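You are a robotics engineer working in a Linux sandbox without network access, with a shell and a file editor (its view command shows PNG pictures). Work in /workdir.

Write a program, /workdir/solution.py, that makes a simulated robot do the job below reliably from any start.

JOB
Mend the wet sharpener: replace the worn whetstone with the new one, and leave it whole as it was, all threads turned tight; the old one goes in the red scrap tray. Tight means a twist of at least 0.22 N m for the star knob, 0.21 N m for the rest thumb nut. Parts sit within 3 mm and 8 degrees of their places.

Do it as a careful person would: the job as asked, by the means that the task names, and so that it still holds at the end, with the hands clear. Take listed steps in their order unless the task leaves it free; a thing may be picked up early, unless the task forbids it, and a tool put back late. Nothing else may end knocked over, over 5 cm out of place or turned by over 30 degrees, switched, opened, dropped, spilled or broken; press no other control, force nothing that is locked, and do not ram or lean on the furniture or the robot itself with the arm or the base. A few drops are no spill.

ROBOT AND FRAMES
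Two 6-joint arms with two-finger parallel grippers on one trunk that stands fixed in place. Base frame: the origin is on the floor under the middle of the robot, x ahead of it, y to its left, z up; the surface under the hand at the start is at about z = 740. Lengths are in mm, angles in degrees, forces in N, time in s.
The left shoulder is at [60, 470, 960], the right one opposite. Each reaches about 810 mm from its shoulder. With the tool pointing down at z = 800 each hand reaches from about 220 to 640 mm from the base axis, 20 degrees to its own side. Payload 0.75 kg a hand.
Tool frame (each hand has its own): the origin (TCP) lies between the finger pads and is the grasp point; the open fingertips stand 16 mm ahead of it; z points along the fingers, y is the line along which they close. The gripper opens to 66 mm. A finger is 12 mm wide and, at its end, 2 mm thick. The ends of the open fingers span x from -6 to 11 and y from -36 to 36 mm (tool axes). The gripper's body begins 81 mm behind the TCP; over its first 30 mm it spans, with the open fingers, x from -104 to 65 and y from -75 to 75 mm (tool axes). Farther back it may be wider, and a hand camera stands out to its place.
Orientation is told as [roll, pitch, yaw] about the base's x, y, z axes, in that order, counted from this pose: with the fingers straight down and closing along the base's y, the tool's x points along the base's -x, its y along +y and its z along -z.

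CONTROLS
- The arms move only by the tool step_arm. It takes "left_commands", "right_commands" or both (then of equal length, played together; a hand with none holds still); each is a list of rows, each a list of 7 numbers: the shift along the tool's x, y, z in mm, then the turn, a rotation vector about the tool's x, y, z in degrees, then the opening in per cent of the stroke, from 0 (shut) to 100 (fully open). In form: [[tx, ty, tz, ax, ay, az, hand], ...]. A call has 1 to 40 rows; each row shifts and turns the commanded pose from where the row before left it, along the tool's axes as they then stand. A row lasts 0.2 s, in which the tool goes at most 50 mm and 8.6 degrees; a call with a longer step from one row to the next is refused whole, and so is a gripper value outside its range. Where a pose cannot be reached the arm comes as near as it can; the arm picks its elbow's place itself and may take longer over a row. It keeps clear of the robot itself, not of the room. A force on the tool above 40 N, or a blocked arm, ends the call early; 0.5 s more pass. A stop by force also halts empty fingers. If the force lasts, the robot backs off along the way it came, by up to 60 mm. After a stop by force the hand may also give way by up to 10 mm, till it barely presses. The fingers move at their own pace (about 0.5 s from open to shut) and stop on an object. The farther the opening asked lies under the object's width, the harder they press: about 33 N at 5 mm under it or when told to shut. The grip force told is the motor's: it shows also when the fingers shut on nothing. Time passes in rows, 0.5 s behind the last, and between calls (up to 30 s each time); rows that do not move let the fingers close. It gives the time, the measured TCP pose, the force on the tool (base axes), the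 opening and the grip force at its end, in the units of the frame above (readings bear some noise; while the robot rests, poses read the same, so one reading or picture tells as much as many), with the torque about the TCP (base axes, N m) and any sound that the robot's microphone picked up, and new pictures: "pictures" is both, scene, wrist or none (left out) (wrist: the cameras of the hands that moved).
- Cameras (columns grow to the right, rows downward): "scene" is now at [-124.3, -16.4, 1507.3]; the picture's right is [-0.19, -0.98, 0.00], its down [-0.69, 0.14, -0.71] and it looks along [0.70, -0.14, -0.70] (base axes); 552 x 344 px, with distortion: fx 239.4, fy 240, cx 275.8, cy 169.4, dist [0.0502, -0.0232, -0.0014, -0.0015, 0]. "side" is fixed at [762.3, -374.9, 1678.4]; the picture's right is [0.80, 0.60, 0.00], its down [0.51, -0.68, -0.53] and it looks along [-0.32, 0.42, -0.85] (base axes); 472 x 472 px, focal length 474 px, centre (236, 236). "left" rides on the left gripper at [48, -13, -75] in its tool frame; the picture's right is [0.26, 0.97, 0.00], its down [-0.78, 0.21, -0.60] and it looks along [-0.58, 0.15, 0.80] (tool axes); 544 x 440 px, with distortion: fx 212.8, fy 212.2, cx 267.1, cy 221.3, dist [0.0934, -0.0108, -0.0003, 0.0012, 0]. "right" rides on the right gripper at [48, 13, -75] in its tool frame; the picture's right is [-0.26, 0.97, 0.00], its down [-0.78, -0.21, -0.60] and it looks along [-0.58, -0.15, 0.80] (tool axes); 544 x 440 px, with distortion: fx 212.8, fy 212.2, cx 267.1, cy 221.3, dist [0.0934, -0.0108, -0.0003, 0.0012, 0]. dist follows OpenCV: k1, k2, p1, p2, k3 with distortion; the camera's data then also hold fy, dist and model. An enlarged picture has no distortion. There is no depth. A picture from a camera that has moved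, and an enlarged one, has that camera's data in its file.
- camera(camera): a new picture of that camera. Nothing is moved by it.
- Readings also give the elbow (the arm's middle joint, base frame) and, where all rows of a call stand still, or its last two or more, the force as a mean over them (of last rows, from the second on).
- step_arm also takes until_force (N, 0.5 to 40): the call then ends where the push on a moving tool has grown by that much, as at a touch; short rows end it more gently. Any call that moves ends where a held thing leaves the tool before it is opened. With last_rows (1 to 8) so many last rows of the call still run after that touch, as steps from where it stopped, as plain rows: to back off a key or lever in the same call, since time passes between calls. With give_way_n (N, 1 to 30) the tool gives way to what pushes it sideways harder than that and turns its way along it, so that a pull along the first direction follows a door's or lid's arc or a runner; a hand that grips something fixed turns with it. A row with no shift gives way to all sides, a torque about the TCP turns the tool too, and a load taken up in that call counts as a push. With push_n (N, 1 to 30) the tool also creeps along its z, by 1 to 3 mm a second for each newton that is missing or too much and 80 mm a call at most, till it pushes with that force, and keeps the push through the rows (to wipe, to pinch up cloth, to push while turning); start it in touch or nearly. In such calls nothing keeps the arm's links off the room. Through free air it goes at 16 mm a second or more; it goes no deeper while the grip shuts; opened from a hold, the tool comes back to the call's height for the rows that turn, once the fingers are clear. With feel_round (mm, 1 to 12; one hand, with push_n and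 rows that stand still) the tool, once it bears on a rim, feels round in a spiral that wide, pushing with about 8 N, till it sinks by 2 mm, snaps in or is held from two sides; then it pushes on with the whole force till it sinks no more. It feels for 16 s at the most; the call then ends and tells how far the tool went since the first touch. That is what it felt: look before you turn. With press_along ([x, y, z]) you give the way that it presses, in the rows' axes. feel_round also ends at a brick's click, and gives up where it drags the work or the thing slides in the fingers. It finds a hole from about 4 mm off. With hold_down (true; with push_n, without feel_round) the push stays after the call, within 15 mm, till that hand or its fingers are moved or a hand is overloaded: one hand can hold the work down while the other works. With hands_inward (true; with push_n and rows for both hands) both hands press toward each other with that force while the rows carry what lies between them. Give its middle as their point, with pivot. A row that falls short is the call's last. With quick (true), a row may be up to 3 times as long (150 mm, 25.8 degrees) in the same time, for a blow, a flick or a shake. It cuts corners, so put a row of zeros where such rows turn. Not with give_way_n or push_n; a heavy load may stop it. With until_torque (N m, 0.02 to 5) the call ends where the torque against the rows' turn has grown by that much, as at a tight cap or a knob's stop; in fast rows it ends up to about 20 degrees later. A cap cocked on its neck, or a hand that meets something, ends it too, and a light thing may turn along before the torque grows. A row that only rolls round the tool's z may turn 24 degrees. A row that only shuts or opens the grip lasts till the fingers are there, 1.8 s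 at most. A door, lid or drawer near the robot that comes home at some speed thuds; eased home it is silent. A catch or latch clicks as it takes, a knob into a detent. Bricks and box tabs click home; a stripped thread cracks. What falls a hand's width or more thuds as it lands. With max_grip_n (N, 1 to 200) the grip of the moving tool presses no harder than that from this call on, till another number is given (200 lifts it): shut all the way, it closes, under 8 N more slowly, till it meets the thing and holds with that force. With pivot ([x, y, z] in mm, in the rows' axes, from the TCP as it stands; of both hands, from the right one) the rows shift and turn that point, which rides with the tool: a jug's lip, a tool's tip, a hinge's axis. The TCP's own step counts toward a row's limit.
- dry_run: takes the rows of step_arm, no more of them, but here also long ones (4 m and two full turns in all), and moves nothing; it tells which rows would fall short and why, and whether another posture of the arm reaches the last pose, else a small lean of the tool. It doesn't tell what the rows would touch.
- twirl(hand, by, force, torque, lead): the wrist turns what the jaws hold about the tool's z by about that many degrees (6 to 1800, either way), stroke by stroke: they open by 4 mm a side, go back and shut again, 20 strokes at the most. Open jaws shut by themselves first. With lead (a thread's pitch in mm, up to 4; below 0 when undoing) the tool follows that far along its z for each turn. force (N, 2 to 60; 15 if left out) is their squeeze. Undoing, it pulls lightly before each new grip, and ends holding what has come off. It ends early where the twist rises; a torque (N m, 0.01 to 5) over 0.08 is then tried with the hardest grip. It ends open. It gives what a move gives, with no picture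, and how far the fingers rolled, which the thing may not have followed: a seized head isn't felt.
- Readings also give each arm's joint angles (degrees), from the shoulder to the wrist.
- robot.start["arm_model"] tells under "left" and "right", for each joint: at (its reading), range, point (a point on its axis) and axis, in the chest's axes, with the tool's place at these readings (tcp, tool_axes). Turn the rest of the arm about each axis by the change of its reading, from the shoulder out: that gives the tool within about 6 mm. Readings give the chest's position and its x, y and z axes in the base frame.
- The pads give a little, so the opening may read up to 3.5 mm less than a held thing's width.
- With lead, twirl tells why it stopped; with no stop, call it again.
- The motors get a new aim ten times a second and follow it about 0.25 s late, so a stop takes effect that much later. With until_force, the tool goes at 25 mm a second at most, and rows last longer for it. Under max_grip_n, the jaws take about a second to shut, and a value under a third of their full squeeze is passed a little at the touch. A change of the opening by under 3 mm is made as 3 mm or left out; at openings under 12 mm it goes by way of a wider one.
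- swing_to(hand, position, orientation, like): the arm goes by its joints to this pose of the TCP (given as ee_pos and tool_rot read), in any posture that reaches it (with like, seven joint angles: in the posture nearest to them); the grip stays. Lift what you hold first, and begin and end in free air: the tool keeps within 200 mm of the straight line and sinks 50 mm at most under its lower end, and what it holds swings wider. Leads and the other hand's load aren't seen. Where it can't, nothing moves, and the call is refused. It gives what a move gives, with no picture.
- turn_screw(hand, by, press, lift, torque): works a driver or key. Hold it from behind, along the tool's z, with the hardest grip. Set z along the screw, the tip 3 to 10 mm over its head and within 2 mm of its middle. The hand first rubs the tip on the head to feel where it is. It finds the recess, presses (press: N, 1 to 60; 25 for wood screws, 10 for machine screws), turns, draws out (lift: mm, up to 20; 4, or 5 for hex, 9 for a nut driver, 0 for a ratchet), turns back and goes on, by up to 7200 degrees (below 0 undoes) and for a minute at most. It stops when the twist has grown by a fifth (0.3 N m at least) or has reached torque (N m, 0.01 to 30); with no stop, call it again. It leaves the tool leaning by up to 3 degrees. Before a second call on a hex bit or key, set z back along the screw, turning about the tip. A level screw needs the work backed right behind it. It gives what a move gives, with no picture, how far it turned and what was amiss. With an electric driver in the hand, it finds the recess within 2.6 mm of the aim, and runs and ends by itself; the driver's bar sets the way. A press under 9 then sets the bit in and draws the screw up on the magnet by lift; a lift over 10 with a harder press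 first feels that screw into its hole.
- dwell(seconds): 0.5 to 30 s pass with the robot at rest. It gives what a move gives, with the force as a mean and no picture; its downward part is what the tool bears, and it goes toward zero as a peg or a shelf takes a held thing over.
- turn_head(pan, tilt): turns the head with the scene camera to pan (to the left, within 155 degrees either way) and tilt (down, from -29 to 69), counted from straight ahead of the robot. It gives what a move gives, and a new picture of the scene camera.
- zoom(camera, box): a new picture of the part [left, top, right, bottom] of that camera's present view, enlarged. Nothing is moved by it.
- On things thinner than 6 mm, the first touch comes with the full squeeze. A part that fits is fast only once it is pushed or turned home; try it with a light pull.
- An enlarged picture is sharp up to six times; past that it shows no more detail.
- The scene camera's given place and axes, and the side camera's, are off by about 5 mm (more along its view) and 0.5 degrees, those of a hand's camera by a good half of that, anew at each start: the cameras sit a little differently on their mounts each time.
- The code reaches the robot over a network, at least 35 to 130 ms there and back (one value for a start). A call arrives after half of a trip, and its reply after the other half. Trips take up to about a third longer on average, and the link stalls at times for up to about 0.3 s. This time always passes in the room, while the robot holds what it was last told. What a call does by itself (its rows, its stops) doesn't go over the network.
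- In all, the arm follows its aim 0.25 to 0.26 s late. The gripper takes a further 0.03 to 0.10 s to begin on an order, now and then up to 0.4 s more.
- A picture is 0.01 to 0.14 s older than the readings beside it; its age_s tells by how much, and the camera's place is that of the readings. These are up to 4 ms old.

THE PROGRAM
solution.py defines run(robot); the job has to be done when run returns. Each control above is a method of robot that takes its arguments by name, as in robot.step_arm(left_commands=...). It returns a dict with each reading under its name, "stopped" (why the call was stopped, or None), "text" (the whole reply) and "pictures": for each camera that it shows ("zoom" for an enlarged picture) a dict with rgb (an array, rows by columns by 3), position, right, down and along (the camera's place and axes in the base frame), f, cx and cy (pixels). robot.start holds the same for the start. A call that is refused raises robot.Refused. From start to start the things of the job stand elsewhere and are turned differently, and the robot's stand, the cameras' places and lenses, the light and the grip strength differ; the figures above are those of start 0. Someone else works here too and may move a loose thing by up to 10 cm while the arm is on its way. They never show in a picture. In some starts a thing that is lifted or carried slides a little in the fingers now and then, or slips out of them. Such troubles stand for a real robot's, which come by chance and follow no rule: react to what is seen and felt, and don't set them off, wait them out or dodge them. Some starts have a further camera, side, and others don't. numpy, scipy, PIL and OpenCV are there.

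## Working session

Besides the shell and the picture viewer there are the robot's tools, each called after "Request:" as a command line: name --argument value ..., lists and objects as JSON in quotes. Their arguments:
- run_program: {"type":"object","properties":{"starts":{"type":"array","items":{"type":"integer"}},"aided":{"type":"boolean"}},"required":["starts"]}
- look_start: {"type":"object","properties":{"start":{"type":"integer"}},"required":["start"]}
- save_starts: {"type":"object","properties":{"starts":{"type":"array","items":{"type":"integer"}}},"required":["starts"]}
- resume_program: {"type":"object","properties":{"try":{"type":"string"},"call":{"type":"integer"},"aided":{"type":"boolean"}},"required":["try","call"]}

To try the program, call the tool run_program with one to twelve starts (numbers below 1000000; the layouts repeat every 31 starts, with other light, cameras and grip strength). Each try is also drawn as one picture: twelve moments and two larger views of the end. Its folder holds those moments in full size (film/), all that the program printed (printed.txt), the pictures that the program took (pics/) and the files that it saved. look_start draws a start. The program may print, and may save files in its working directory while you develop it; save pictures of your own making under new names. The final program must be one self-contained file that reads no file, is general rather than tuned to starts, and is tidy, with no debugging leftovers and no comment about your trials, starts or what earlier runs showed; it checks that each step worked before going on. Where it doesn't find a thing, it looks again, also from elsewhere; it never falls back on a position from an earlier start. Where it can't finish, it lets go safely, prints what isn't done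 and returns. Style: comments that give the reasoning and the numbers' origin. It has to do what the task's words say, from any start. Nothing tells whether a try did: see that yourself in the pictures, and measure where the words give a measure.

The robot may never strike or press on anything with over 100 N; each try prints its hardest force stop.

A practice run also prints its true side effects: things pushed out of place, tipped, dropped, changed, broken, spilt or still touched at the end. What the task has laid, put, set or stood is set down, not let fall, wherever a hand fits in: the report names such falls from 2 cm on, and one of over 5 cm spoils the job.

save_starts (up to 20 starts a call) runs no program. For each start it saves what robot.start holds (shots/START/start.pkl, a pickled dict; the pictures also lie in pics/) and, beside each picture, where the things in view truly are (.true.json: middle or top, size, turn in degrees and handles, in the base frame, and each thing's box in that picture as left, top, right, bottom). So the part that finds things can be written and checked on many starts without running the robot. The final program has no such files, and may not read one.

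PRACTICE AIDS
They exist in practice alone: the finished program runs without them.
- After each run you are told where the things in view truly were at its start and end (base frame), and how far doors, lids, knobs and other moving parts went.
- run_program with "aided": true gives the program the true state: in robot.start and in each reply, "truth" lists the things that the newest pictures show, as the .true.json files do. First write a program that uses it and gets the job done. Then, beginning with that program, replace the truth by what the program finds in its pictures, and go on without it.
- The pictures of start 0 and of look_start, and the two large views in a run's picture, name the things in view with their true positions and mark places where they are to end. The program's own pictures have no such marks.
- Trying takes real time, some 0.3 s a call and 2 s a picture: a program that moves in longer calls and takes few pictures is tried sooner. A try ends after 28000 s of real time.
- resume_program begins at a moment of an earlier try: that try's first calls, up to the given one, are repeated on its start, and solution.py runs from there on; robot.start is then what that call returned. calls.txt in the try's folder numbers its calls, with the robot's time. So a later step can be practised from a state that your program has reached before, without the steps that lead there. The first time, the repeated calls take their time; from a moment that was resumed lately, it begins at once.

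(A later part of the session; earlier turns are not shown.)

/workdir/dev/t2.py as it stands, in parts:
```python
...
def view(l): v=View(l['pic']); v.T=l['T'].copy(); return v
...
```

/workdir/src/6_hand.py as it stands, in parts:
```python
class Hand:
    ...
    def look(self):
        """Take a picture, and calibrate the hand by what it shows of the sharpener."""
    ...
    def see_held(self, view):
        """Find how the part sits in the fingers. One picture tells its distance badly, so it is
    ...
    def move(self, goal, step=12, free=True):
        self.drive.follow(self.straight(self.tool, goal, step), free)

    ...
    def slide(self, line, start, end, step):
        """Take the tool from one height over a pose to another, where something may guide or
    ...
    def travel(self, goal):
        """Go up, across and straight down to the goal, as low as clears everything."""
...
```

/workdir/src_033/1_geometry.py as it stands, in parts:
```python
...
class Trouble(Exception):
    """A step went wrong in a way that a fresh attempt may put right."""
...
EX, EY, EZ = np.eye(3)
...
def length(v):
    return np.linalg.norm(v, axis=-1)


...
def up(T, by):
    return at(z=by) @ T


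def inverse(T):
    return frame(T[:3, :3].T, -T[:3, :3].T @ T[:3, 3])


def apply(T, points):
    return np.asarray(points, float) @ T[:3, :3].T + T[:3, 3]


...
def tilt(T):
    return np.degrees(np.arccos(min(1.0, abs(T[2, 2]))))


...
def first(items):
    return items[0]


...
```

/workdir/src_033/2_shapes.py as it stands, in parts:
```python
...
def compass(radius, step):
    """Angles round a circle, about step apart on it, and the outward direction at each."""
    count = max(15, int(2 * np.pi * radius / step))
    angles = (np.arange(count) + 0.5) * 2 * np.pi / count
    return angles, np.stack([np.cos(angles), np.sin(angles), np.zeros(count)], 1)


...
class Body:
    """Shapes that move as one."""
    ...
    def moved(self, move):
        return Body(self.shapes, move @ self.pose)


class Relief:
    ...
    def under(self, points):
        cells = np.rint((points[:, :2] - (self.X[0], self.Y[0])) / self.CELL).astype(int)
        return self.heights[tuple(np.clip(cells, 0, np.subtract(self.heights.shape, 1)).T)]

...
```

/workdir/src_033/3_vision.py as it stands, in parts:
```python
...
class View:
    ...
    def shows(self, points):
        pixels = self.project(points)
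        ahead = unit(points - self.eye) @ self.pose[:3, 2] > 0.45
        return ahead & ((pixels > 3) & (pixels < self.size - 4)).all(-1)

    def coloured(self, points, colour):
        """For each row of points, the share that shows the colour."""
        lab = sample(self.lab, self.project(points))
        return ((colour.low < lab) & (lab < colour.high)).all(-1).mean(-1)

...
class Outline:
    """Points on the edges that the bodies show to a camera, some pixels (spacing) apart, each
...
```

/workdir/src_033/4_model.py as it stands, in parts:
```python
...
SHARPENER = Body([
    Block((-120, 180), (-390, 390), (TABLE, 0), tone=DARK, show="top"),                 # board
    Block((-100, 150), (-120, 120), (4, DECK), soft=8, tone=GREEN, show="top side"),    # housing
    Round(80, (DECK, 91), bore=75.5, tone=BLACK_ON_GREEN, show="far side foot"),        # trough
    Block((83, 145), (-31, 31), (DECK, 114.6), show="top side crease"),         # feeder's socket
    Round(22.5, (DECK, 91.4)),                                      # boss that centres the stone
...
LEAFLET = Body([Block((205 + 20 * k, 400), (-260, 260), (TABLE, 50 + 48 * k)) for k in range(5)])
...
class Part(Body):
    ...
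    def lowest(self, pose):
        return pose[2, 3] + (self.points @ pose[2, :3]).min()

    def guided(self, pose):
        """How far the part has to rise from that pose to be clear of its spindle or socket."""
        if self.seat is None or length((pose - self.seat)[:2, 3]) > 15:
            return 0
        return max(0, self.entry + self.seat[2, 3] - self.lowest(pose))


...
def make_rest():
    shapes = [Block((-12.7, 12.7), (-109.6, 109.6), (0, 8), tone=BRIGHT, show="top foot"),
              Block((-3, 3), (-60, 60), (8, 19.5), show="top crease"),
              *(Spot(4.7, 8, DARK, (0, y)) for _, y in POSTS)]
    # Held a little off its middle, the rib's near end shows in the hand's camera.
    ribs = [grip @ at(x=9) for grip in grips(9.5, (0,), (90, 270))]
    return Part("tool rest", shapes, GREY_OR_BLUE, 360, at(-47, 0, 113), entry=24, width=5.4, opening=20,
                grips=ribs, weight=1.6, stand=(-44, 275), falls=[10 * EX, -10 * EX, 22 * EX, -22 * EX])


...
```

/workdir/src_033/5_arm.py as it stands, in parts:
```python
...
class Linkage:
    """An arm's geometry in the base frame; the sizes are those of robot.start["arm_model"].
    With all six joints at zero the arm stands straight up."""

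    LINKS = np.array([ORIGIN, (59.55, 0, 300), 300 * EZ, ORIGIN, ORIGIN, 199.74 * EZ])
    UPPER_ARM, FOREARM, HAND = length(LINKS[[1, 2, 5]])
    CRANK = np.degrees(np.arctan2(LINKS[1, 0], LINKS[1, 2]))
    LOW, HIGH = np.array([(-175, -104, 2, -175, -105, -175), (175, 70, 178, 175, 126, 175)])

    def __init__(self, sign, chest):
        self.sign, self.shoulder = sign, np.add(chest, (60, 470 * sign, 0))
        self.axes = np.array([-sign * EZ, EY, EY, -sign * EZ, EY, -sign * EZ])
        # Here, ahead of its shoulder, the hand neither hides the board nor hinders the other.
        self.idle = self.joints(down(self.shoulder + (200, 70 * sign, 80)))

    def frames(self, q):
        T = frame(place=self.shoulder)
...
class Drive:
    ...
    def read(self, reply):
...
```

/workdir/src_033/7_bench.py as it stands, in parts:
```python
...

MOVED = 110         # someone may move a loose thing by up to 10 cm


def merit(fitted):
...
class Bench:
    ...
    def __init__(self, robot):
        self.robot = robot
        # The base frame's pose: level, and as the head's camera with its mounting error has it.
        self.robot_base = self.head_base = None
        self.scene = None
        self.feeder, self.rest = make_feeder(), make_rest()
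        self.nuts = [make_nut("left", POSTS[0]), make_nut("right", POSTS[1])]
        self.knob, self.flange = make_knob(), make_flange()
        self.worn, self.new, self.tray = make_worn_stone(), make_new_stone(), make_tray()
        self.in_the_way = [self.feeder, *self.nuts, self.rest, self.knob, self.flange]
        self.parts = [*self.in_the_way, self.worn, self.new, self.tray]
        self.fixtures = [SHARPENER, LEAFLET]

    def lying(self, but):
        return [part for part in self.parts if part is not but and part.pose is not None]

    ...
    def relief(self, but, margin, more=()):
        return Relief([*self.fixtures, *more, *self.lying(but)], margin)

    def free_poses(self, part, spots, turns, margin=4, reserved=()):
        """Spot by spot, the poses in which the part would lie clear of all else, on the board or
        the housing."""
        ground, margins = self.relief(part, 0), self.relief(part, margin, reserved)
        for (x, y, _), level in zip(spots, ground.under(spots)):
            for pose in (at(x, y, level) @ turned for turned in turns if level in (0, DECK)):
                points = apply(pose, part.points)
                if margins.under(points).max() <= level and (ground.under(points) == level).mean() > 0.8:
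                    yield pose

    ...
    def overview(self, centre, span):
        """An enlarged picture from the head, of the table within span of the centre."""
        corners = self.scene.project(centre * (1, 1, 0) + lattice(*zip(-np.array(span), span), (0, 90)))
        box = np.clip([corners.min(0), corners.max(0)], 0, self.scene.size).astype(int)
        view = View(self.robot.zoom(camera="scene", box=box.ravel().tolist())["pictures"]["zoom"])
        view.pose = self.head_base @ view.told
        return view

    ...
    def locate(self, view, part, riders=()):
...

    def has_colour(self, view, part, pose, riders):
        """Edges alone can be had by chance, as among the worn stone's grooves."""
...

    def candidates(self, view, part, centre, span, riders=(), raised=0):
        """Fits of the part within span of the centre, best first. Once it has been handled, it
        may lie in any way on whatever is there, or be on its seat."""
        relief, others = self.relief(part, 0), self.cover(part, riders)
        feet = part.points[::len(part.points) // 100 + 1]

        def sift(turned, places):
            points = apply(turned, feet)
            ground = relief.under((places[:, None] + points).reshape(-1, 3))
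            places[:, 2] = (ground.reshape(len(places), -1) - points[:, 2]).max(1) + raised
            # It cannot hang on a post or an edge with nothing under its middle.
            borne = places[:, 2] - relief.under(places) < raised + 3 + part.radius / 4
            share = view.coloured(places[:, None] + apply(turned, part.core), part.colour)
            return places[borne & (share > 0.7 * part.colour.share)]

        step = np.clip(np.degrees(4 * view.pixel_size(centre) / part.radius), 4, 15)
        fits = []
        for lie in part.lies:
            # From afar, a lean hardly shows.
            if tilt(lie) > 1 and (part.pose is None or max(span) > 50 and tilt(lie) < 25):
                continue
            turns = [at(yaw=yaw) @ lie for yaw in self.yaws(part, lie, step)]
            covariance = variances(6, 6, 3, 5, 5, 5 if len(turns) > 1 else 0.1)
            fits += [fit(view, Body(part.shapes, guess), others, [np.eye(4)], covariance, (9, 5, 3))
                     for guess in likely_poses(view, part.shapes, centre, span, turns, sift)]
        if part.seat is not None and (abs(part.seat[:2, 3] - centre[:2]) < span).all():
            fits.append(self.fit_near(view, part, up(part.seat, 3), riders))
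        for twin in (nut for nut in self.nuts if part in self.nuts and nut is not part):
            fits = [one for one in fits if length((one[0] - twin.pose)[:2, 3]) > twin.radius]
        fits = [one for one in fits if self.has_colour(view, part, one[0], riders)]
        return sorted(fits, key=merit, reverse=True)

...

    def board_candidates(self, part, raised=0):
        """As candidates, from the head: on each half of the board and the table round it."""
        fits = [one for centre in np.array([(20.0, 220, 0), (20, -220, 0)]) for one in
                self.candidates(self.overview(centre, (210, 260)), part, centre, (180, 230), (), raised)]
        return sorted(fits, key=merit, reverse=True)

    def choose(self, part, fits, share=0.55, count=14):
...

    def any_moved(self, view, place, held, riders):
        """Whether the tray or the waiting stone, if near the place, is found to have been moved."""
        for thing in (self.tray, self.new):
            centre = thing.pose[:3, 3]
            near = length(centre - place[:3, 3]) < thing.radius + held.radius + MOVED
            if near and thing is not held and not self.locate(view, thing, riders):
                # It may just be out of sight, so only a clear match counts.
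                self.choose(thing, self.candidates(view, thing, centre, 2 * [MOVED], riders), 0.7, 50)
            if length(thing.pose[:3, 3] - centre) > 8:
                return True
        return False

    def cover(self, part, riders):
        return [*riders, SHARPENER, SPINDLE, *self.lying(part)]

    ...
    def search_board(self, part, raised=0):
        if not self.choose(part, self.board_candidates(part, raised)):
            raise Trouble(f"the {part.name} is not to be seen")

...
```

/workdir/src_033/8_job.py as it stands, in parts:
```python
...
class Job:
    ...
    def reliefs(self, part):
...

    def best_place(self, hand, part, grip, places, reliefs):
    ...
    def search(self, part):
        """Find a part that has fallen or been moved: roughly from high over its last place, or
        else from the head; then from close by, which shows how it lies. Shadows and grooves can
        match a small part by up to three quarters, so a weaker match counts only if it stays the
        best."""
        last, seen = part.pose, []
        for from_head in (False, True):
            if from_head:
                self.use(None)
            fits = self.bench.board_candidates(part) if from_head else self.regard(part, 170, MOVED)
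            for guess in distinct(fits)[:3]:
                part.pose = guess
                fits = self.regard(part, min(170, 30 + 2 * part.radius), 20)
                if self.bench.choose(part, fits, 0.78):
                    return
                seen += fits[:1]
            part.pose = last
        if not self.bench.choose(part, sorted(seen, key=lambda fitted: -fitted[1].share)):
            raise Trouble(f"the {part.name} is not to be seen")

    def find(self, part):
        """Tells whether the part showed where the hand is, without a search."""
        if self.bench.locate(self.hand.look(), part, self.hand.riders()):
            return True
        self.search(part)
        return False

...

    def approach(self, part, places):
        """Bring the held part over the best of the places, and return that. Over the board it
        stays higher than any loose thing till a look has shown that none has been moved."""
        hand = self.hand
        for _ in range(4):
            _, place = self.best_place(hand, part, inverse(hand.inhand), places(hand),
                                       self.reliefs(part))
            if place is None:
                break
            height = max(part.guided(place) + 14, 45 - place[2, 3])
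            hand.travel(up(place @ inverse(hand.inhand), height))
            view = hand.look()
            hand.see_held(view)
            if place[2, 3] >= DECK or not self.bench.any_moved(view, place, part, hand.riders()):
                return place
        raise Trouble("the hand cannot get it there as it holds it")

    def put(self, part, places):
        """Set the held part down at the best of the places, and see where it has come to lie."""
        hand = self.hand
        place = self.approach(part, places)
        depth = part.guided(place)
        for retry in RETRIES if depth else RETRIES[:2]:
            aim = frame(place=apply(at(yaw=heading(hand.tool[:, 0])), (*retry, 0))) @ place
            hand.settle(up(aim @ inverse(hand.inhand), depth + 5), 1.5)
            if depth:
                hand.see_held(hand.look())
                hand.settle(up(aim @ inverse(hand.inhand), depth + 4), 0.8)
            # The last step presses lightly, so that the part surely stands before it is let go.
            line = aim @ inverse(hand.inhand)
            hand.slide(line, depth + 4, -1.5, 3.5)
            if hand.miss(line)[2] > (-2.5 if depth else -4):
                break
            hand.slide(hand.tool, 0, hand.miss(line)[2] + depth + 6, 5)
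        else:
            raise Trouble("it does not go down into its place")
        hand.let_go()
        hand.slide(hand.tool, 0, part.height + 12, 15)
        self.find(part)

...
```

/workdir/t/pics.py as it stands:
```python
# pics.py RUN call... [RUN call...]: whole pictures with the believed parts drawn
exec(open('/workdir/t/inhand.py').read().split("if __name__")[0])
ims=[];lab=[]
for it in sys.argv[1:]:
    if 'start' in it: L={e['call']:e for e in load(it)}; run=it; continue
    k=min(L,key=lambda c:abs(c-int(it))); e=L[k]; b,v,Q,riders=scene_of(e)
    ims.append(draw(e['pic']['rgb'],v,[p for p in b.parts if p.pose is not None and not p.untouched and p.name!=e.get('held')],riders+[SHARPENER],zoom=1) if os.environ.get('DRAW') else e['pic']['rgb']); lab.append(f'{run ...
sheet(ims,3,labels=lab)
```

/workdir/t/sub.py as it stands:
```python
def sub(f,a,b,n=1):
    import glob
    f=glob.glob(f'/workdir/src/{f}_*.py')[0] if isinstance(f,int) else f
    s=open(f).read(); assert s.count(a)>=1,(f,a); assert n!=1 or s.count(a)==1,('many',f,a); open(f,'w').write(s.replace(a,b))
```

```bash
cd /workdir; cat t/srch.py; cat t/loc.py; cat t/cand.py; awk '$1>=270 && $1<=300' runs/033_start84/dbg.txt | grep -v "travel\|look" | cut -c1-250 | head -24
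```

```text
# srch.py NAME: replays the candidates() calls of run 032 and later
exec(open('/workdir/t/inhand.py').read().split("if __name__")[0])
import re; prev=None
for f in sorted(glob.glob('/workdir/runs/'+(sys.argv[2] if len(sys.argv)>2 else '032')+'*/dbg.txt')):
    run=f.split('/')[-2]; L=None; n=0
    for line in open(f):
        m=re.match(r'\s*(\d+)\s+cands (.*?) cpu',line)
        if not m or sys.argv[1] not in m[2] or int(m[1])<10: continue
        L=L or {e['call']:e for e in load(run)}; e=L[int(m[1])]; n+=1
        if n>int(os.environ.get('MAX',14)): break
        b,v,Q,riders=scene_of(e); p=Q[m[2]]
        T=[(t['centre']-e['origin'],t['tilt']) for t in e['truth'] if t['name']==NAMES[p.name] and 'centre' in t]
        if p in b.nuts: T=[t for t in T if length(t[0][:2]-[q for q in b.nuts if q is not p][0].pose[:2,3])>10]
        if e['kind']=='zoom': c=np.array([20,-220 if prev=='head' else 220,0.]); span=(180,230); kind='head'
        else:
            c=apply(p.pose,p.middle); c[2]=b.relief(p,6).under(c[None])[0]+p.middle[2]; d=length(e['tool'][:3,3]-c)
            kind='wide' if d>150 and (p.radius<60 or prev!='wide') else 'close'; span=2*[110 if kind=='wide' else 20]
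        prev=kind
        t0=time.time(); fits=b.candidates(v,p,c,span,riders); seen=[]
        for pose,g in fits:
            if len(seen)<3 and not any(abs(pose[2,2]-q[2,2])<.3 and length((pose-q)[:3,3])<6 for q,_ in seen): seen.append((pose,g))
        out=[]
        if kind!='close': seen=[(q,[g for pp,g in fits if pp is q][0]) for q in distinct(fits)[:3]]
        for pose,g in seen:
            err=min([length(apply(pose,centre(p))-t[0]) for t in T],default=-1)
            out.append(f"({merit((pose,g)):.0f} {g.share:.2f} t{np.degrees(np.arccos(np.clip(pose[2,2],-1,1))):.0f} e{err:.0f})")
        print(run[-2:],m[1],kind,f'cpu {time.time()-t0:.0f}','true',[t[1] for t in T],'inspan',[bool((abs(t[0]-c)[:2]<span).all()) for t in T],*out,flush=True)
# offline locate / see_held against truth on logged looks.  loc.py [name filter] runs...
exec(open('/workdir/t/inhand.py').read().split("if __name__")[0])
from collections import defaultdict
def cases(runs,filt):
    for run in runs:
        for e in load(run):
            if e['kind']!='look' or not e['truth']: continue
            for name in dict.fromkeys(s[0] for s in e.get('seen',[])):
                if filt in name: yield run,e,name
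def evaluate(runs,filt,verbose=True,cache={}):
    key=(tuple(runs),filt)
    if key not in cache: cache[key]=list(cases(runs,filt))
    R=defaultdict(list); rng=np.random.default_rng(1)
    for run,e,name in cache[key]:
        b,v,Q,riders=scene_of(e); p=Q[name]
        if e['held']: continue
        c,t=truth(e,p,p.pose)
        if c is None or t['tilt']>3: continue
        d=c-apply(p.pose,centre(p))
        if length(d)>12: continue
        p.pose=upright(at(*(d+rng.normal(0,1,3)))@p.pose)
        if p.period==72: p.pose=at(*p.pose[:3,3],t['yaw']+90-90+rng.normal(0,5))
        kind=name.replace('left ','').replace('right ','')+(' seat' if p.guided(p.pose) else ' stand')
        got=[]; old=Bench.accept
        def acc(part,pose,found,*a): got.append(found); return old(part,pose,found,*a)
        b.accept=acc; ok=b.locate(v,p,riders); err=apply(p.pose,centre(p))-c
        R[kind].append((*(err@e['tool'][:3,:3]),ok,got[-1].share,tilt(p.pose)))
        if verbose and (not ok or length(err)>2.3): print('   ',run,e['call'],name,ok,[(round(g.share,2),int(g.count)) for g in got],err.round(1))
    for k,r in sorted(R.items()):
        r=np.array(r,float); g=r[r[:,3]>0]
        print(f"{k:20s} n {len(r):3d} fail {len(r)-len(g)} mean {g[:,:3].mean(0)} sd {g[:,:3].std(0)} max {np.abs(g[:,:3]).max(0).round(1)} share min {r[:,4].min():.2f} med {np.median(r[:,4]):.2f} tilt {g[:,5].max():.1f}")
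RUNS=[os.path.basename(r) for r in sorted(glob.glob('/workdir/runs/02[789]_*')+glob.glob('/workdir/runs/0[3-9]?_*'))]
if __name__=='__main__': evaluate(sys.argv[2:] or RUNS,sys.argv[1])
# cand.py RUN part span call... : candidates round the true place on logged looks
exec(open('/workdir/t/inhand.py').read().split("if __name__")[0])
def cand(run,name,span,calls,L=None,show=False):
    L=L or {e['call']:e for e in load(run)}; ims=[]
    for c in calls:
        e=L[c]; b,v,Q,riders=scene_of(e); p=Q[name]; tc,t=truth(e,p,p.pose)
        if tc is None: print(c,'no truth'); continue
        t0=time.time(); fits=b.candidates(v,p,tc+(4,-3,0),2*[span],riders)
        print(run,c,'true',tc.round(0),t['yaw'],t['tilt'],'eye',v.eye.round(),'cpu %.1f'%(time.time()-t0))
        seen=[]
        for pose,f in fits:
            a=np.degrees(np.arccos(np.clip(pose[2,2],-1,1))); err=apply(pose,centre(p))-tc
            if any(abs(a-x)<20 and length(err-y)<4 for x,y in seen): continue
            seen.append((a,err)); print(f'      merit {merit((pose,f)):.0f} share {f.share:.2f} n {f.count} tilt {a:.0f} err {err.round(1)}')
            if len(seen)>2: break
        if show and fits: p.pose=fits[0][0]; ims.append(draw(e['pic']['rgb'],v,[p],b.cover(p,riders),zoom=1.5))
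    if ims: sheet(ims,2,labels=calls)
if __name__=='__main__': cand(sys.argv[1],sys.argv[2],float(sys.argv[3]),list(map(int,sys.argv[4:])),show=True)
 270   slide True 4:(0.0,0.1,0.6) 9:(0.0,-0.1,-0.3) 13:(0.0,-0.1,-0.3) 18:(-0.0,-0.1,1.3) 22:(-0.0,-0.1,1.4) 26:(-0.8,1.2,-0.1) 31:(-1.5,1.1,-1.6) rot [ 0.3   0.24 -0.27] F [0.8, -1.7, -2.8]
 271 STOPPED stopped in row 6 (left hand): the held thing left the tool; the commanded pose is now the measured one
 271 !!! Trying to take off the tool rest: stopped in row 6 (left hand): the held thing left the tool; the commanded pose is now the measured one.
 276   cands tool rest cpu 8 [(24, 0.34, [22.0, 54.0, 113.0], 3), (21, 0.33, [-31.0, 48.0, 111.0], 6), (19, 0.31, [36.0, 48.0, 113.0], 2)] TRUE [([-21.0, 94.0, 96.0], 41)]
 278   cands tool rest cpu 29 [(20, 0.33, [9.0, 30.0, 109.0], 4), (15, 0.33, [-47.0, -0.0, 115.0], 0), (13, 0.27, [6.0, 214.0, 14.0], 11)] TRUE [([-21.0, 94.0, 96.0], 41)]
 279   cands tool rest cpu 30 [(21, 0.38, [-47.0, -0.0, 115.0], 0), (19, 0.31, [29.0, -34.0, 115.0], 6), (16, 0.29, [38.0, -20.0, 114.0], 2)] TRUE [([-21.0, 94.0, 96.0], 41)]
 279 !!! Trying to take off the tool rest: the tool rest is not to be seen.
 281   cands tool rest cpu 9 [(21, 0.34, [-63.0, 11.0, 106.0], 3), (17, 0.3, [-18.0, 53.0, 105.0], 4), (16, 0.31, [-16.0, 58.0, 113.0], 6)] TRUE [([-21.0, 94.0, 96.0], 41)]
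 283   cands tool rest cpu 30 [(24, 0.36, [9.0, 34.0, 109.0], 5), (17, 0.3, [6.0, 214.0, 14.0], 7), (15, 0.34, [-47.0, -0.0, 115.0], 0)] TRUE [([-21.0, 94.0, 96.0], 41)]
 284   cands tool rest cpu 29 [(20, 0.37, [-47.0, -0.0, 115.0], 0), (17, 0.29, [29.0, -35.0, 115.0], 4), (16, 0.28, [35.0, -22.0, 115.0], 4)] TRUE [([-21.0, 94.0, 96.0], 41)]
 284 !!! Trying to take off the tool rest: the tool rest is not to be seen.
 286   cands tool rest cpu 9 [(30, 0.42, [-23.0, 76.0, 104.0], 3), (11, 0.32, [88.0, 26.0, 141.0], 3), (11, 0.25, [83.0, 80.0, 91.0], 2)] TRUE [([-21.0, 94.0, 96.0], 41)]
 288   cands tool rest cpu 33 [(19, 0.32, [9.0, 30.0, 109.0], 4), (16, 0.35, [-47.0, -0.0, 116.0], 0), (16, 0.29, [6.0, 214.0, 14.0], 10)] TRUE [([-21.0, 94.0, 96.0], 41)]
 289   cands tool rest cpu 34 [(22, 0.39, [-47.0, -0.0, 115.0], 0), (18, 0.3, [29.0, -35.0, 115.0], 4), (14, 0.27, [35.0, -22.0, 115.0], 3)] TRUE [([-21.0, 94.0, 96.0], 41)]
 289 !!! Trying to take off the tool rest: the tool rest is not to be seen.
 291   cands tool rest cpu 9 [(25, 0.36, [42.0, 66.0, 106.0], 1), (25, 0.35, [28.0, 55.0, 114.0], 6), (23, 0.35, [91.0, 14.0, 141.0], 4)] TRUE [([-21.0, 94.0, 96.0], 41)]
 293   cands tool rest cpu 28 [(22, 0.34, [9.0, 30.0, 109.0], 4), (18, 0.31, [6.0, 214.0, 14.0], 7), (14, 0.33, [-47.0, -0.0, 116.0], 0)] TRUE [([-21.0, 94.0, 96.0], 41)]
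 294   cands tool rest cpu 34 [(20, 0.37, [-47.0, -0.0, 115.0], 0), (19, 0.31, [29.0, -34.0, 114.0], 7), (15, 0.28, [35.0, -22.0, 115.0], 4)] TRUE [([-21.0, 94.0, 96.0], 41)]
 294 !!! Trying to take off the tool rest: the tool rest is not to be seen.
 296   cands tool rest cpu 11 [(81, 0.67, [-23.0, 92.0, 93.0], 9), (32, 0.47, [9.0, 52.0, 105.0], 2), (27, 0.4, [47.0, 22.0, 106.0], 4)] TRUE [([-21.0, 94.0, 96.0], 41)]
 298   cands tool rest cpu 4 [(90, 0.68, [-21.0, 93.0, 93.0], 12), (90, 0.69, [-20.0, 90.0, 87.0], 8), (86, 0.66, [-23.0, 98.0, 103.0], 15)] TRUE [([-21.0, 94.0, 96.0], 41)]
 298   UNSEEN tool rest 0.68 132 [-20.76  93.3   93.  ] err [1.5 0.8 6.6] yaw -42.0/-41.0 tilt 11.6/41 BAD
 300   cands tool rest cpu 27 [(16, 0.28, [9.0, 32.0, 109.0], 2), (16, 0.29, [5.0, 214.0, 15.0], 6), (15, 0.34, [-47.0, -0.0, 115.0], 0)] TRUE [([-21.0, 94.0, 96.0], 41)]
```

```bash
cd /workdir; cat t/inhand.py | head -20; OMP_NUM_THREADS=1 python3 t/pics.py 033_start84 276 286 298 033_start88 254 259 264; grep "cands" runs/033_start88/dbg.txt | tail -n 12 | cut -c1-40,130-230
```

```text
# true place of held parts in the (believed) tool frame against the pose believed at the grip
exec(open('/workdir/t/common.py').read())
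NAMES={'drip feeder':'drip feeder','left thumb nut':'rest thumb nut','right thumb nut':'rest thumb nut','tool rest':'tool rest','star knob':'star knob','stone flange':'stone flange','worn stone':'worn whetstone','new stone':'new whetstone','scrap tray':'red scrap tray'}
P={p.name:p for p in Bench(None).parts}
def centre(part): return np.array([-22 if 'feeder' in part.name else 0,0,part.height/2])
def truth(e,part,pose):
    T=[t for t in e['truth'] if t['name']==NAMES[part.name] and 'centre' in t]
    if not T: return None,None
    c=apply(pose,centre(part)); t=min(T,key=lambda t:length(t['centre']-e['origin']-c)); return t['centre']-e['origin'],t
if __name__=='__main__':
  for run in sys.argv[1:]:
    first=None; out=[]
    for e in load(run):
        if not e.get('held'): first=None; continue
        p=P[e['held']]
        new=first is None
        if new: first=e['inhand']
        c,t=truth(e,p,e['tool']@e['inhand'])
        if c is None: continue
        true=apply(inverse(e['tool']),c); d=true-apply(first,centre(p)); f=apply(e.get('inhand2',e['inhand']),centre(p))-true
 262   cands tool rest cpu 11 [(16, 0.32 113.0], 2)] TRUE [([-5.0, -168.0, 62.0], 26)]
 264   cands tool rest cpu 35 [(17, 0.3,5.0], 1)] TRUE [([-5.0, -168.0, 62.0], 26)]
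 265   cands tool rest cpu 27 [(22, 0.34, 114.0], 0)] TRUE [([-5.0, -168.0, 62.0], 26)]
 268   cands tool rest cpu 11 [(12, 0.25, 91.0], 1)] TRUE [([-5.0, -168.0, 62.0], 26)]
 270   cands tool rest cpu 35 [(18, 0.3105.0], 1)] TRUE [([-5.0, -168.0, 62.0], 26)]
 271   cands tool rest cpu 31 [(25, 0.360, 23.0], 5)] TRUE [([-5.0, -168.0, 62.0], 26)]
 274   cands tool rest cpu 11 [(14, 0.3,, 17.0], 3)] TRUE [([-5.0, -168.0, 62.0], 26)]
 276   cands tool rest cpu 36 [(19, 0.3105.0], 2)] TRUE [([-5.0, -168.0, 62.0], 26)]
 277   cands tool rest cpu 35 [(29, 0.380, 23.0], 5)] TRUE [([-5.0, -168.0, 62.0], 26)]
 280   cands tool rest cpu 12 [(25, 0.360, 75.0], 1)] TRUE [([-5.0, -168.0, 62.0], 26)]
 282   cands tool rest cpu 36 [(19, 0.3205.0], 2)] TRUE [([-5.0, -168.0, 62.0], 26)]
 283   cands tool rest cpu 30 [(30, 0.390, 23.0], 5)] TRUE [([-5.0, -168.0, 62.0], 26)]
```

View /workdir/v/a.png

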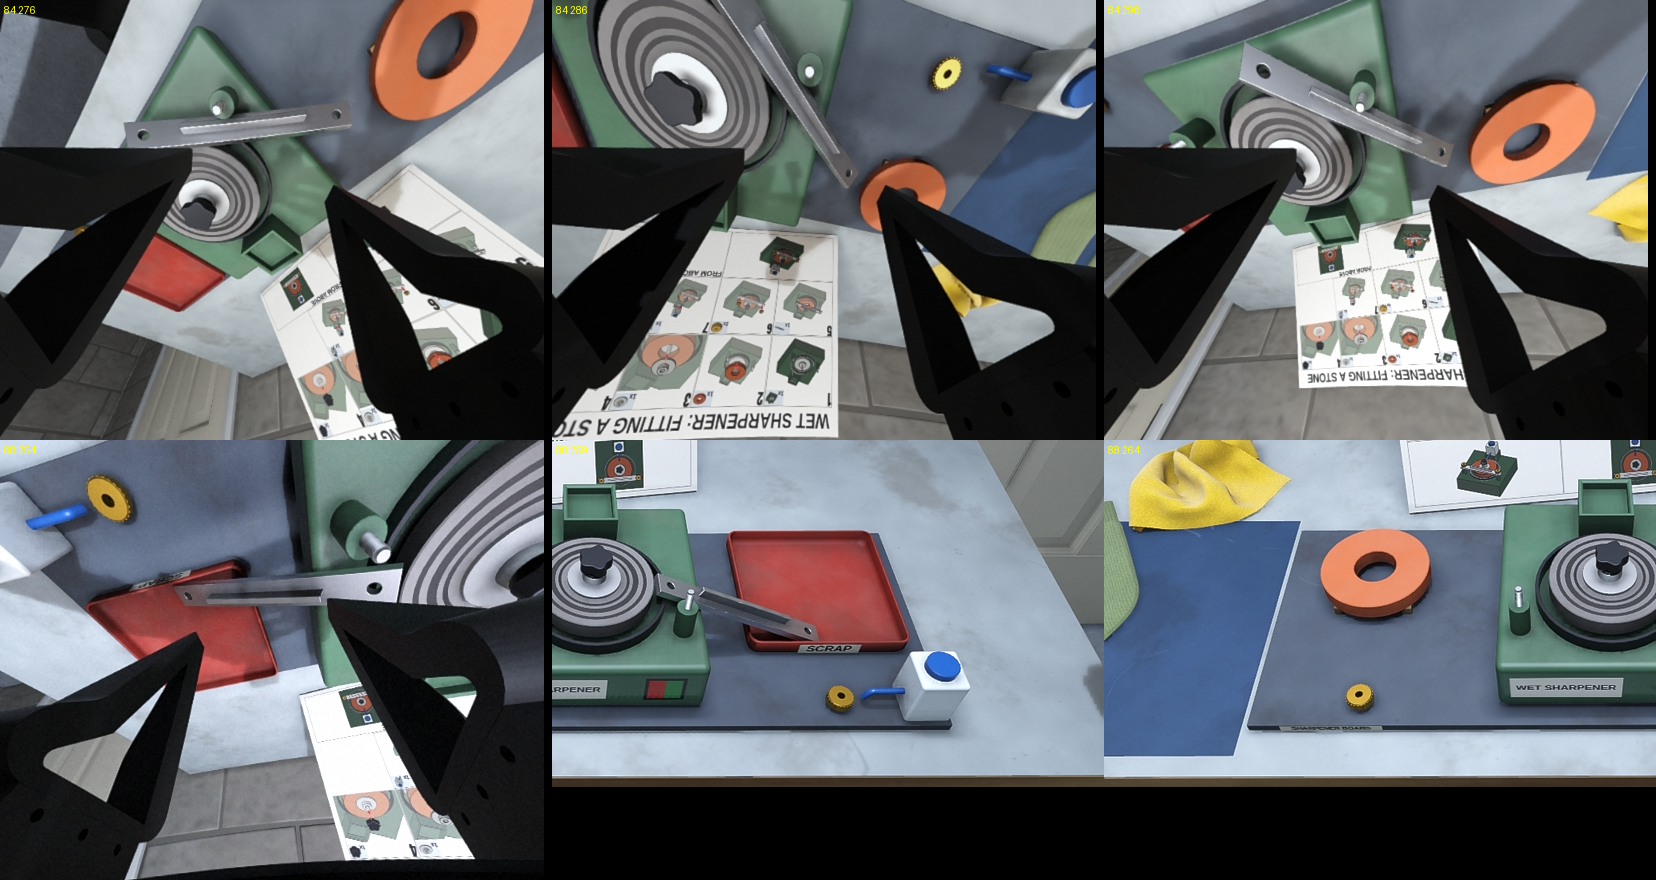

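```bash
cd /workdir; python3 - <<'E'
import sys; sys.path.insert(0,'t')
from sub import sub
sub(7,'''        def sift(turned, places):
            points = apply(turned, feet)
            ground = relief.under((places[:, None] + points).reshape(-1, 3))
            places[:, 2] = (ground.reshape(len(places), -1) - points[:, 2]).max(1) + raised
            # It cannot hang on a post or an edge with nothing under its middle.
            borne = places[:, 2] - relief.under(places) < raised + 3 + part.radius / 4
            share = view.coloured(places[:, None] + apply(turned, part.core), part.colour)
            return places[borne & (share > 0.7 * part.colour.share)]
''','''        def sift(turned, places):
            points = apply(turned, feet)
            ground = relief.under((places[:, None] + points).reshape(-1, 3))
            heights = ground.reshape(len(places), -1) - points[:, 2]
            places[:, 2] = heights.max(1) + raised
            # It must be borne on every side of its middle, as nearly as the few lies allow.
            bearing = heights > heights.max(1, keepdims=True) - 3 - part.radius / 6
            borne = (bearing @ (points @ compass(1, 1)[1].T > -part.radius / 8)).all(1)
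            share = view.coloured(places[:, None] + apply(turned, part.core), part.colour)
            return places[borne & (share > 0.7 * part.colour.share)]

        def merit(fitted):
            """The points that found an edge, less a part of those that did not. A wrong lie can
            fit well too, if it is farther off than the ground allows."""
            pose, found = fitted
            return found.count * found.share * np.exp(-(part.sunk(pose, relief) / 5) ** 2)
''')
sub(7,'''            # From afar, a lean hardly shows.
            if tilt(lie) > 1 and (part.pose is None or max(span) > 50 and tilt(lie) < 25):
''','''            # From afar, a lean that lifts the rim by less than 14 mm hardly shows.
            slight = np.radians(tilt(lie)) * part.radius < 14
            if tilt(lie) > 1 and (part.pose is None or slight and max(span) > 50):
''')
sub(4,'''    def guided(self, pose):''','''    def sunk(self, pose, relief):
        """How far the part would reach into the ground in that pose."""
        return max(0, relief.under(apply(pose, self.points)).min() - self.lowest(pose))

    def guided(self, pose):''')
sub(4,'''falls=[10 * EX, -10 * EX, 22 * EX, -22 * EX])''','''
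                falls=[sign * fall for sign in (1, -1) for fall in (10 * EX, 22 * EX, 40 * EY)])''')
E
grep -n "merit" src/*.py dev/*.py t/*.py | cut -c1-150
```

```text
src/7_bench.py:6:def merit(fitted):
src/7_bench.py:162:        def merit(fitted):
src/7_bench.py:184:        return sorted(fits, key=merit, reverse=True)
src/7_bench.py:197:        return sorted(fits, key=merit, reverse=True)
dev/drop.py:31:    if part.name not in('scrap tray','new stone') or part.pose is None or span[0]<100: say('  cands',part.name,'cpu',round(_time.proces
dev/watch.py:12:    if part.name not in('scrap tray','new stone') or part.pose is None or span[0]<100: say('  cands',part.name,'cpu',round(_time.proce
t/attitude.py:14:    a=merit(right[0]) if right else 0; w=merit(wrong[0]) if wrong else 0
t/cand.py:14:            seen.append((a,err)); print(f'      merit {merit((pose,f)):.0f} share {f.share:.2f} n {f.count} tilt {a:.0f} err {err.round(1
t/srch.py:26:            out.append(f"({merit((pose,g)):.0f} {g.share:.2f} t{np.degrees(np.arccos(np.clip(pose[2,2],-1,1))):.0f} e{err:.0f})")
```

```bash
cd /workdir; python3 - <<'E'
import sys; sys.path.insert(0,'t')
from sub import sub
sub(7,'''
        def merit(fitted):
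            """The points that found an edge, less a part of those that did not. A wrong lie can
            fit well too, if it is farther off than the ground allows."""
            pose, found = fitted
            return found.count * found.share * np.exp(-(part.sunk(pose, relief) / 5) ** 2)
''','')
sub(7,'''        fits = [one for one in fits if self.has_colour(view, part, one[0], riders)]
''','''        # A wrong lie can match well too, but only farther off than the ground allows.
        fits = [(pose, found._replace(count=found.count / (1 + (part.sunk(pose, relief) / 4) ** 2)))
                for pose, found in fits if self.has_colour(view, part, pose, riders)]
''')
E
export OMP_NUM_THREADS=1; (MAX=8 python3 t/srch.py rest 033 > v/r1.txt 2>&1 & python3 t/srch.py knob 033 > v/k1.txt 2>&1; wait); cat v/r1.txt v/k1.txt
```

```text
Still running in the background as job /tmp/bash_jobs.1000/8d72ccdcf6c6 (pid 11081).
```

```bash
cd /workdir; python3 - <<'E'
import sys; sys.path.insert(0,'t')
from sub import sub
# neighbours / any_moved
s=open('src/7_bench.py').read()
a=s.index('    def any_moved('); b=s.index('    def cover(')
s=s[:a]+'''    def neighbours(self, part, place):
        """The loose things that someone could have moved into the way of the part at that place."""
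        return [thing for thing in self.lying(part) if not (part.guided(place) or thing.guided(thing.pose))
                and length((thing.pose - place)[:2, 3]) < thing.radius + part.radius + MOVED]

    def any_moved(self, view, things, riders):
        """Whether any of the things is seen to have left its place, and is found at another."""
        before = [thing.pose[:3, 3] for thing in things]
        for thing, centre in zip(things, before):
            in_sight = len(Outline(view, [thing], self.cover(thing, riders)).points) > 15
            if in_sight and not self.locate(view, thing, riders):
                fits = self.candidates(view, thing, centre, 2 * [MOVED], riders, fallen=False)
                self.choose(thing, fits, CLEAR, 30)
        return any(length(thing.pose[:3, 3] - centre) > 8 for thing, centre in zip(things, before))

'''+s[b:]
open('src/7_bench.py','w').write(s)
sub(7,'''MOVED = 110         # someone may move a loose thing by up to 10 cm
''','''MOVED = 110         # someone may move a loose thing by up to 10 cm
CLEAR = 0.78        # shadows and grooves can match up to three quarters of a small part's outline
''')
sub(7,'''    def candidates(self, view, part, centre, span, riders=(), raised=0):
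        """Fits of the part within span of the centre, best first. Once it has been handled, it
        may lie in any way on whatever is there, or be on its seat."""''','''    def candidates(self, view, part, centre, span, riders=(), raised=0, fallen=True):
        """Fits of the part within span of the centre, best first. It may be on its seat, or on
        whatever else is there; if it has fallen, it may lie in any way."""''')
sub(7,'''            if tilt(lie) > 1 and (part.pose is None or slight and max(span) > 50):
                continue''','''            if tilt(lie) > 1 and slight and max(span) > 50:
                continue''')
sub(7,'''        for lie in part.lies:
''','''        for lie in part.lies if fallen else part.lies[:1]:
''')
sub(7,'''    def board_candidates(self, part, raised=0):
        """As candidates, from the head: on each half of the board and the table round it."""
        fits = [one for centre in np.array([(20.0, 220, 0), (20, -220, 0)]) for one in
                self.candidates(self.overview(centre, (210, 260)), part, centre, (180, 230), (), raised)]
        return sorted(fits, key=merit, reverse=True)
''','''    def board_candidates(self, part, **options):
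        """As candidates, from the head: on each half of the board and the table round it."""
        fits = []
        for centre in np.array([(20.0, 220, 0), (20, -220, 0)]):
            view = self.overview(centre, (210, 260))
            fits += self.candidates(view, part, centre, (180, 230), **options)
        return sorted(fits, key=merit, reverse=True)
''')
sub(7,'''self.board_candidates(part, raised)):''','''self.board_candidates(part, raised=raised, fallen=False)):''')
sub(7,'''        self.fixtures = [SHARPENER, LEAFLET]
''','''        self.fixtures = [SHARPENER, LEAFLET]
        self.barred = []        # places where something unseen has been felt
''')
sub(7,'''self.relief(part, 0), self.relief(part, margin, reserved)''','''self.relief(part, 0), self.relief(part, margin, [*reserved, *self.barred])''')
sub(8,'''        else from the head; then from close by, which shows how it lies. Shadows and grooves can
        match a small part by up to three quarters, so a weaker match counts only if it stays the
        best."""''','''        else from the head; then from close by, which shows how it lies. A match that isn't clear
        counts only if it stays the best."""''')
sub(8,'''self.bench.choose(part, fits, 0.78)''','''self.bench.choose(part, fits, CLEAR)''')
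sub(8,'''        """Tells whether the part showed where the hand is, without a search."""
        if self.bench.locate(self.hand.look(), part, self.hand.riders()):
            return True
''','''        """Look at the part. Tells whether it and the things round it were where they were left."""
        bench, view, riders = self.bench, self.hand.look(), self.hand.riders()
        if bench.locate(view, part, riders):
            return not bench.any_moved(view, bench.neighbours(part, part.pose), riders)
''')
s=open('src/8_job.py').read()
a=s.index('    def approach('); b=s.index('    def put(')
s=s[:a]+'''    def approach(self, part, places):
        """Bring the held part close over the best of the places, and return that. It stays higher
        than the loose things round there till a look has shown that none has been moved."""
        hand, bench = self.hand, self.bench
        for _ in range(5):
            _, place = self.best_place(hand, part, inverse(hand.inhand), places(hand),
                                       self.reliefs(part))
            if place is None:
                break
            things = bench.neighbours(part, place)
            height = 14 + max([part.guided(place)]
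                              + [(thing.pose - place)[2, 3] + thing.height for thing in things])
            hand.travel(up(place @ inverse(hand.inhand), height))
            view = hand.look()
            hand.see_held(view)
            if bench.any_moved(view, things, hand.riders()):
                continue
            # The part may hide a low thing that has been moved under it, so it feels its way.
            line = place @ inverse(hand.inhand)
            if not things or height < 27:
                return place
            hand.move(up(line, 27))
            if hand.slide(line, 27, 6, 7):
                return place
            bench.barred.append(Body(part.shapes, place))
            hand.move(up(line, height), free=False)
        raise Trouble("the hand cannot get it there as it holds it")

'''+s[b:]
open('src/8_job.py','w').write(s)
sub(5,'''    LOW, HIGH = np.array([(-175, -104, 2, -175, -105, -175), (175, 70, 178, 175, 126, 175)])
''','''    # The joints' ranges, less the postures round a straight wrist, in which it cannot steer.
    LOW, HIGH = np.array([(-175, -104, 2, -140, 14, -175), (175, 70, 178, 140, 126, 175)])
''')
E
cat /tmp/bash_jobs.1000/8d72ccdcf6c6/rc; cat v/r1.txt v/k1.txt
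```

```text
79 247 wide cpu 99 true [0] inspan [True] (150 0.90 t2 e2)
79 249 close cpu 4 true [0] inspan [True] (167 0.97 t2 e1) (145 0.88 t8 e15) (137 0.85 t7 e20)
80 612 wide cpu 86 true [0] inspan [True] (156 0.94 t1 e2) (62 0.64 t28 e119)
80 614 close cpu 3 true [0] inspan [True] (88 0.74 t1 e2) (84 0.72 t4 e23) (70 0.72 t35 e8)
80 616 head cpu 153 true [0] inspan [True] (42 0.95 t35 e5) (98 0.83 t10 e34) (102 0.75 t19 e45)
80 617 head cpu 187 true [0] inspan [False] (40 0.52 t35 e357)
80 619 wide cpu 80 true [0] inspan [True] (75 0.79 t48 e8) (57 0.66 t24 e107) (13 0.52 t29 e131)
80 623 close cpu 4 true [0] inspan [False] (10 0.22 t21 e63) (7 0.18 t11 e60) (6 0.18 t9 e39)
79 339 wide cpu 3 true [0] inspan [True] (34 1.00 t0 e1) (24 0.71 t176 e83) (13 0.62 t0 e74)
79 341 close cpu 4 true [0] inspan [True] (51 0.88 t17 e3) (47 0.91 t43 e4) (42 0.85 t22 e2)
79 568 wide cpu 5 true [180] inspan [True] (35 1.00 t1 e3) (17 0.60 t93 e78)
79 570 close cpu 3 true [180] inspan [True] (47 0.82 t178 e2) (27 0.98 t2 e4) (26 0.59 t138 e10)
79 628 wide cpu 3 true [45] inspan [False] (10 0.68 t177 e873) (11 0.67 t1 e860)
79 630 close cpu 3 true [45] inspan [False] (13 0.48 t23 e872) (12 0.48 t22 e881) (11 0.39 t87 e881)
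79 633 close cpu 1 true [45] inspan [False] (4 0.23 t174 e921) (4 0.27 t1 e926) (3 0.25 t47 e930)
79 635 close cpu 1 true [45] inspan [False] (7 0.37 t51 e898)
79 637 head cpu 6 true [45] inspan [False]
79 638 head cpu 8 true [45] inspan [False]
79 641 close cpu 3 true [45] inspan [False] (18 0.51 t87 e771) (15 0.49 t20 e769) (15 0.47 t42 e772)
79 645 wide cpu 5 true [45] inspan [False] (14 0.55 t173 e864)
79 648 close cpu 2 true [45] inspan [False] (12 0.41 t177 e905) (11 0.40 t133 e911) (11 0.38 t136 e909)
79 651 close cpu 2 true [45] inspan [False] (15 0.49 t26 e917) (13 0.42 t138 e922) (12 0.44 t2 e916)
80 494 wide cpu 3 true [0] inspan [True] (39 1.00 t3 e1)
80 496 close cpu 4 true [0] inspan [True] (49 0.86 t17 e3) (45 0.83 t16 e3) (44 0.91 t43 e4)
83 551 wide cpu 3 true [0] inspan [True] (35 0.97 t1 e1) (18 0.56 t85 e45) (16 0.56 t93 e56)
83 553 close cpu 2 true [0] inspan [True] (50 0.95 t22 e3) (44 0.98 t3 e1) (35 0.63 t134 e11)
86 480 wide cpu 4 true [0] inspan [True] (31 0.90 t1 e1)
86 482 close cpu 2 true [0] inspan [True] (45 0.96 t1 e2) (37 0.85 t44 e4) (33 0.80 t21 e2)
86 486 wide cpu 4 true [0] inspan [True] (31 1.00 t1 e1) (23 0.63 t84 e64) (12 0.62 t1 e111)
86 488 close cpu 6 true [0] inspan [True] (46 0.83 t17 e3) (41 0.84 t45 e4) (36 0.64 t137 e8)
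86 493 wide cpu 5 true [0] inspan [True] (25 0.71 t86 e57) (15 0.53 t178 e58)
86 495 close cpu 6 true [0] inspan [False] (24 0.56 t90 e60) (21 0.54 t48 e62) (17 0.46 t178 e56)
86 498 close cpu 7 true [0] inspan [False] (11 0.46 t1 e107) (10 0.38 t90 e105) (9 0.35 t90 e98)
86 500 head cpu 9 true [0] inspan [False]
86 501 head cpu 8 true [0] inspan [True] (34 0.97 t87 e7)
86 503 close cpu 4 true [0] inspan [True] (49 1.00 t0 e1) (40 0.74 t136 e9) (35 0.80 t20 e4)
86 525 wide cpu 3 true [0] inspan [True] (24 0.87 t2 e2) (11 0.51 t87 e42)
86 527 close cpu 5 true [0] inspan [True] (65 1.00 t1 e1) (49 0.93 t21 e2) (40 0.67 t178 e4)cat: /tmp/bash_jobs.1000/8d72ccdcf6c6/rc: No such file or directory
```

```bash
cd /workdir; awk '$1>=338 && $1<=362' runs/033_start79/dbg.txt | grep -v "settle\|slide" | cut -c1-200 | head -16;  awk '$1>=494 && $1<=520' runs/033_start80/dbg.txt | grep -v "settle\|slide" | cut -c1-200 | head -16; OMP_NUM_THREADS=1 python3 t/cand.py 033_start79 "star knob" 20 339 341; cat v/r1.txt | tail -n +9
```

```text
 338   travel [ -7.  29. 297.] tilt 10 yaw -60 miss [ 0.13  0.96  0.2   0.03  0.08 -0.19] bias [-0.13 -0.02 -0.02  0.11  0.25 -0.28] play [-0.    0.09  0.08 -0.06 -0.1   0.02]
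 339   look l 0.95 697 innov [ 0.31 -0.28 -0.57  0.04  0.05  0.06] at [ -7.  28. 286.]
 339   cands star knob cpu 8 [(34, 1.0, [78.0, 68.0, 75.0], 0), (26, 1.0, [88.0, 71.0, 80.0], 44), (24, 0.81, [50.0, 3.0, 109.0], 45)] TRUE [([79.0, 68.0, 85.0], 0)]
 340   travel [ 78.  68. 147.] tilt 0 yaw -120 miss [ 0.72 -1.68  1.25 -0.2   0.02  0.06] bias [-0.13 -0.09  0.03  0.06  0.2  -0.32] play [-0.    0.1   0.06 -0.08 -0.11  0.02]
 341   look l 0.93 810 innov [ 0.25 -0.33 -0.04 -0.12 -0.02  0.05] at [ 79.  71. 135.]
 341   cands star knob cpu 6 [(52, 0.88, [83.0, 71.0, 77.0], 17), (49, 0.93, [75.0, 63.0, 77.0], 25), (47, 0.85, [73.0, 69.0, 76.0], 22)] TRUE [([79.0, 68.0, 85.0], 0)]
 341   seen star knob 0.88 59 [83.02 70.69 76.9 ] err [1.3 1.2 1.9] yaw 14.8/32.0 tilt 17.4/0
 342   travel [ 77.  66. 131.] tilt 17 yaw -109 miss [-0.25  1.43  0.27  0.13  0.17  0.41] bias [-0.1  -0.08  0.05  0.02  0.1  -0.43] play [-0.01  0.1   0.06 -0.09 -0.12  0.03]
 343   look l 0.91 634 innov [-0.17  0.04  0.02  0.01  0.07  0.02] at [ 81.  67. 120.]
 343   seen star knob 0.77 59 [84.74 68.99 77.8 ] err [ 1.9 -0.1  2.5] yaw 158.0/32.0 tilt 22.2/0
 347   look l 0.91 539 innov [ 0.04  0.1  -0.02 -0.07  0.12 -0.03] at [82. 68. 91.]
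 347   seen star knob 0.65 48 [82.63 71.25 77.9 ] err [0.1 1.7 2.7] yaw 165.4/32.0 tilt 21.7/0
 357   took star knob 35.5 33.1 [ 1.67  0.   22.07]
 361   travel [ 99.  79. 111.] tilt 0 yaw -126 miss [-0.78 -1.23  1.09  0.18 -0.3   0.32] bias [-0.17 -0.11 -0.22 -0.04  0.3  -0.47] play [ 0.09  0.11  0.07  0.07 -0.05  0.01]
 362   look l 0.88 457 innov [ 0.11 -0.58  0.1   0.04 -0.02  0.05] at [100.  82.  88.]
 362   held star knob 0.59 43 [-1.25 -0.21 -0.53 -0.02  0.56 -0.45]  err [2.4 2.2 1.7] yaw 144.1/8.0 tilt 0.4/22
 494   look l 0.86 216 innov [-0.04  0.25 -0.52 -0.1  -0.05 -0.08] at [ 87. 103. 243.]
 494   cands star knob cpu 9 [(39, 1.0, [101.0, 78.0, 75.0], 2), (37, 0.97, [103.0, 68.0, 81.0], 45), (33, 0.86, [110.0, 81.0, 81.0], 43)] TRUE [([101.0, 77.0, 85.0], 0)]
 495   travel [101.  78. 147.] tilt 0 yaw -120 miss [ 0.2   0.65 -0.23  0.15  0.15  0.19] bias [-0.02 -0.31  0.46 -0.05  0.02 -0.18] play [ 0.03  0.05  0.09 -0.09 -0.08  0.06]
 496   look l 0.91 270 innov [-0.23  0.11  0.22 -0.08 -0.11  0.07] at [102.  79. 136.]
 496   cands star knob cpu 4 [(49, 0.93, [103.0, 71.0, 75.0], 22), (49, 0.86, [106.0, 78.0, 77.0], 17), (45, 0.83, [97.0, 80.0, 77.0], 16)] TRUE [([101.0, 77.0, 85.0], 0)]
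 496   seen star knob 0.93 53 [102.58  70.91  75.22] err [ 0.7 -2.3 -0. ] yaw -70.0/-54.0 tilt 21.6/0
 497   travel [100.  77. 130.] tilt 22 yaw -90 miss [-0.25 -0.25 -1.4   0.12 -0.1  -0.05] bias [-0.05 -0.34  0.4   0.02  0.16 -0.18] play [ 0.02  0.04  0.09 -0.1  -0.07  0.06]
 498   look l 0.98 216 innov [-0.2   0.34  0.19 -0.04  0.22 -0.06] at [101.  75. 120.]
 498   seen star knob 0.72 58 [101.81  73.52  77.23] err [-0.3  0.3  2. ] yaw -1.2/-54.0 tilt 22.0/0
 502   look l 0.99 203 innov [-0.21  0.21 -0.14 -0.16 -0.04  0.15] at [99. 79. 90.]
 502   seen star knob 0.55 54 [102.47  73.35  78.02] err [0.5 0.1 2.8] yaw -1.3/-54.0 tilt 21.8/0
 505   took star knob 34.5 33.3 [ 3.5   0.   22.02]
 509   travel [  3.  -2. 170.] tilt 0 yaw -36 miss [ 0.38  0.16  1.56 -0.04  0.04 -0.15] bias [-0.07 -0.27  0.38  0.06  0.09 -0.26] play [ 0.02  0.03  0.07 -0.07 -0.08  0.09]
 510   look l 0.93 245 innov [ 0.5  -0.24 -0.07  0.01 -0.05  0.03] at [ -1.   1. 146.]
 510   held star knob 0.56 60 [ 0.4  -0.22  3.77 -0.2   0.08 -1.23] SLID err [ 0.2 -0.2 -2. ] yaw 55.4/1.0 tilt 0.4/22
 512   look l 0.95 252 innov [ 0.24 -0.19 -0.03 -0.01 -0.08 -0.03] at [ -0.   1. 139.]
033_start79 339 true [79. 68. 85.] -58.0 0 eye [-47.  71. 360.] cpu 1.2
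      merit 35 share 0.97 n 36.0 tilt 21 err [-1.1  1.9  2.5]
      merit 34 share 1.00 n 34.0 tilt 0 err [-0.8 -0.1  0.7]
      merit 26 share 1.00 n 26.0 tilt 44 err [2.1 1.  3.1]
033_start79 341 true [79. 68. 85.] -58.0 0 eye [ 89. 115. 218.] cpu 2.4
      merit 49 share 0.93 n 53.0 tilt 44 err [-2.1 -2.   2.5]
      merit 46 share 0.98 n 47.35928243446154 tilt 1 err [-0.   0.2  0.2]
      merit 41 share 0.83 n 48.94620415367248 tilt 21 err [-2.1 -0.3  1.1]
```

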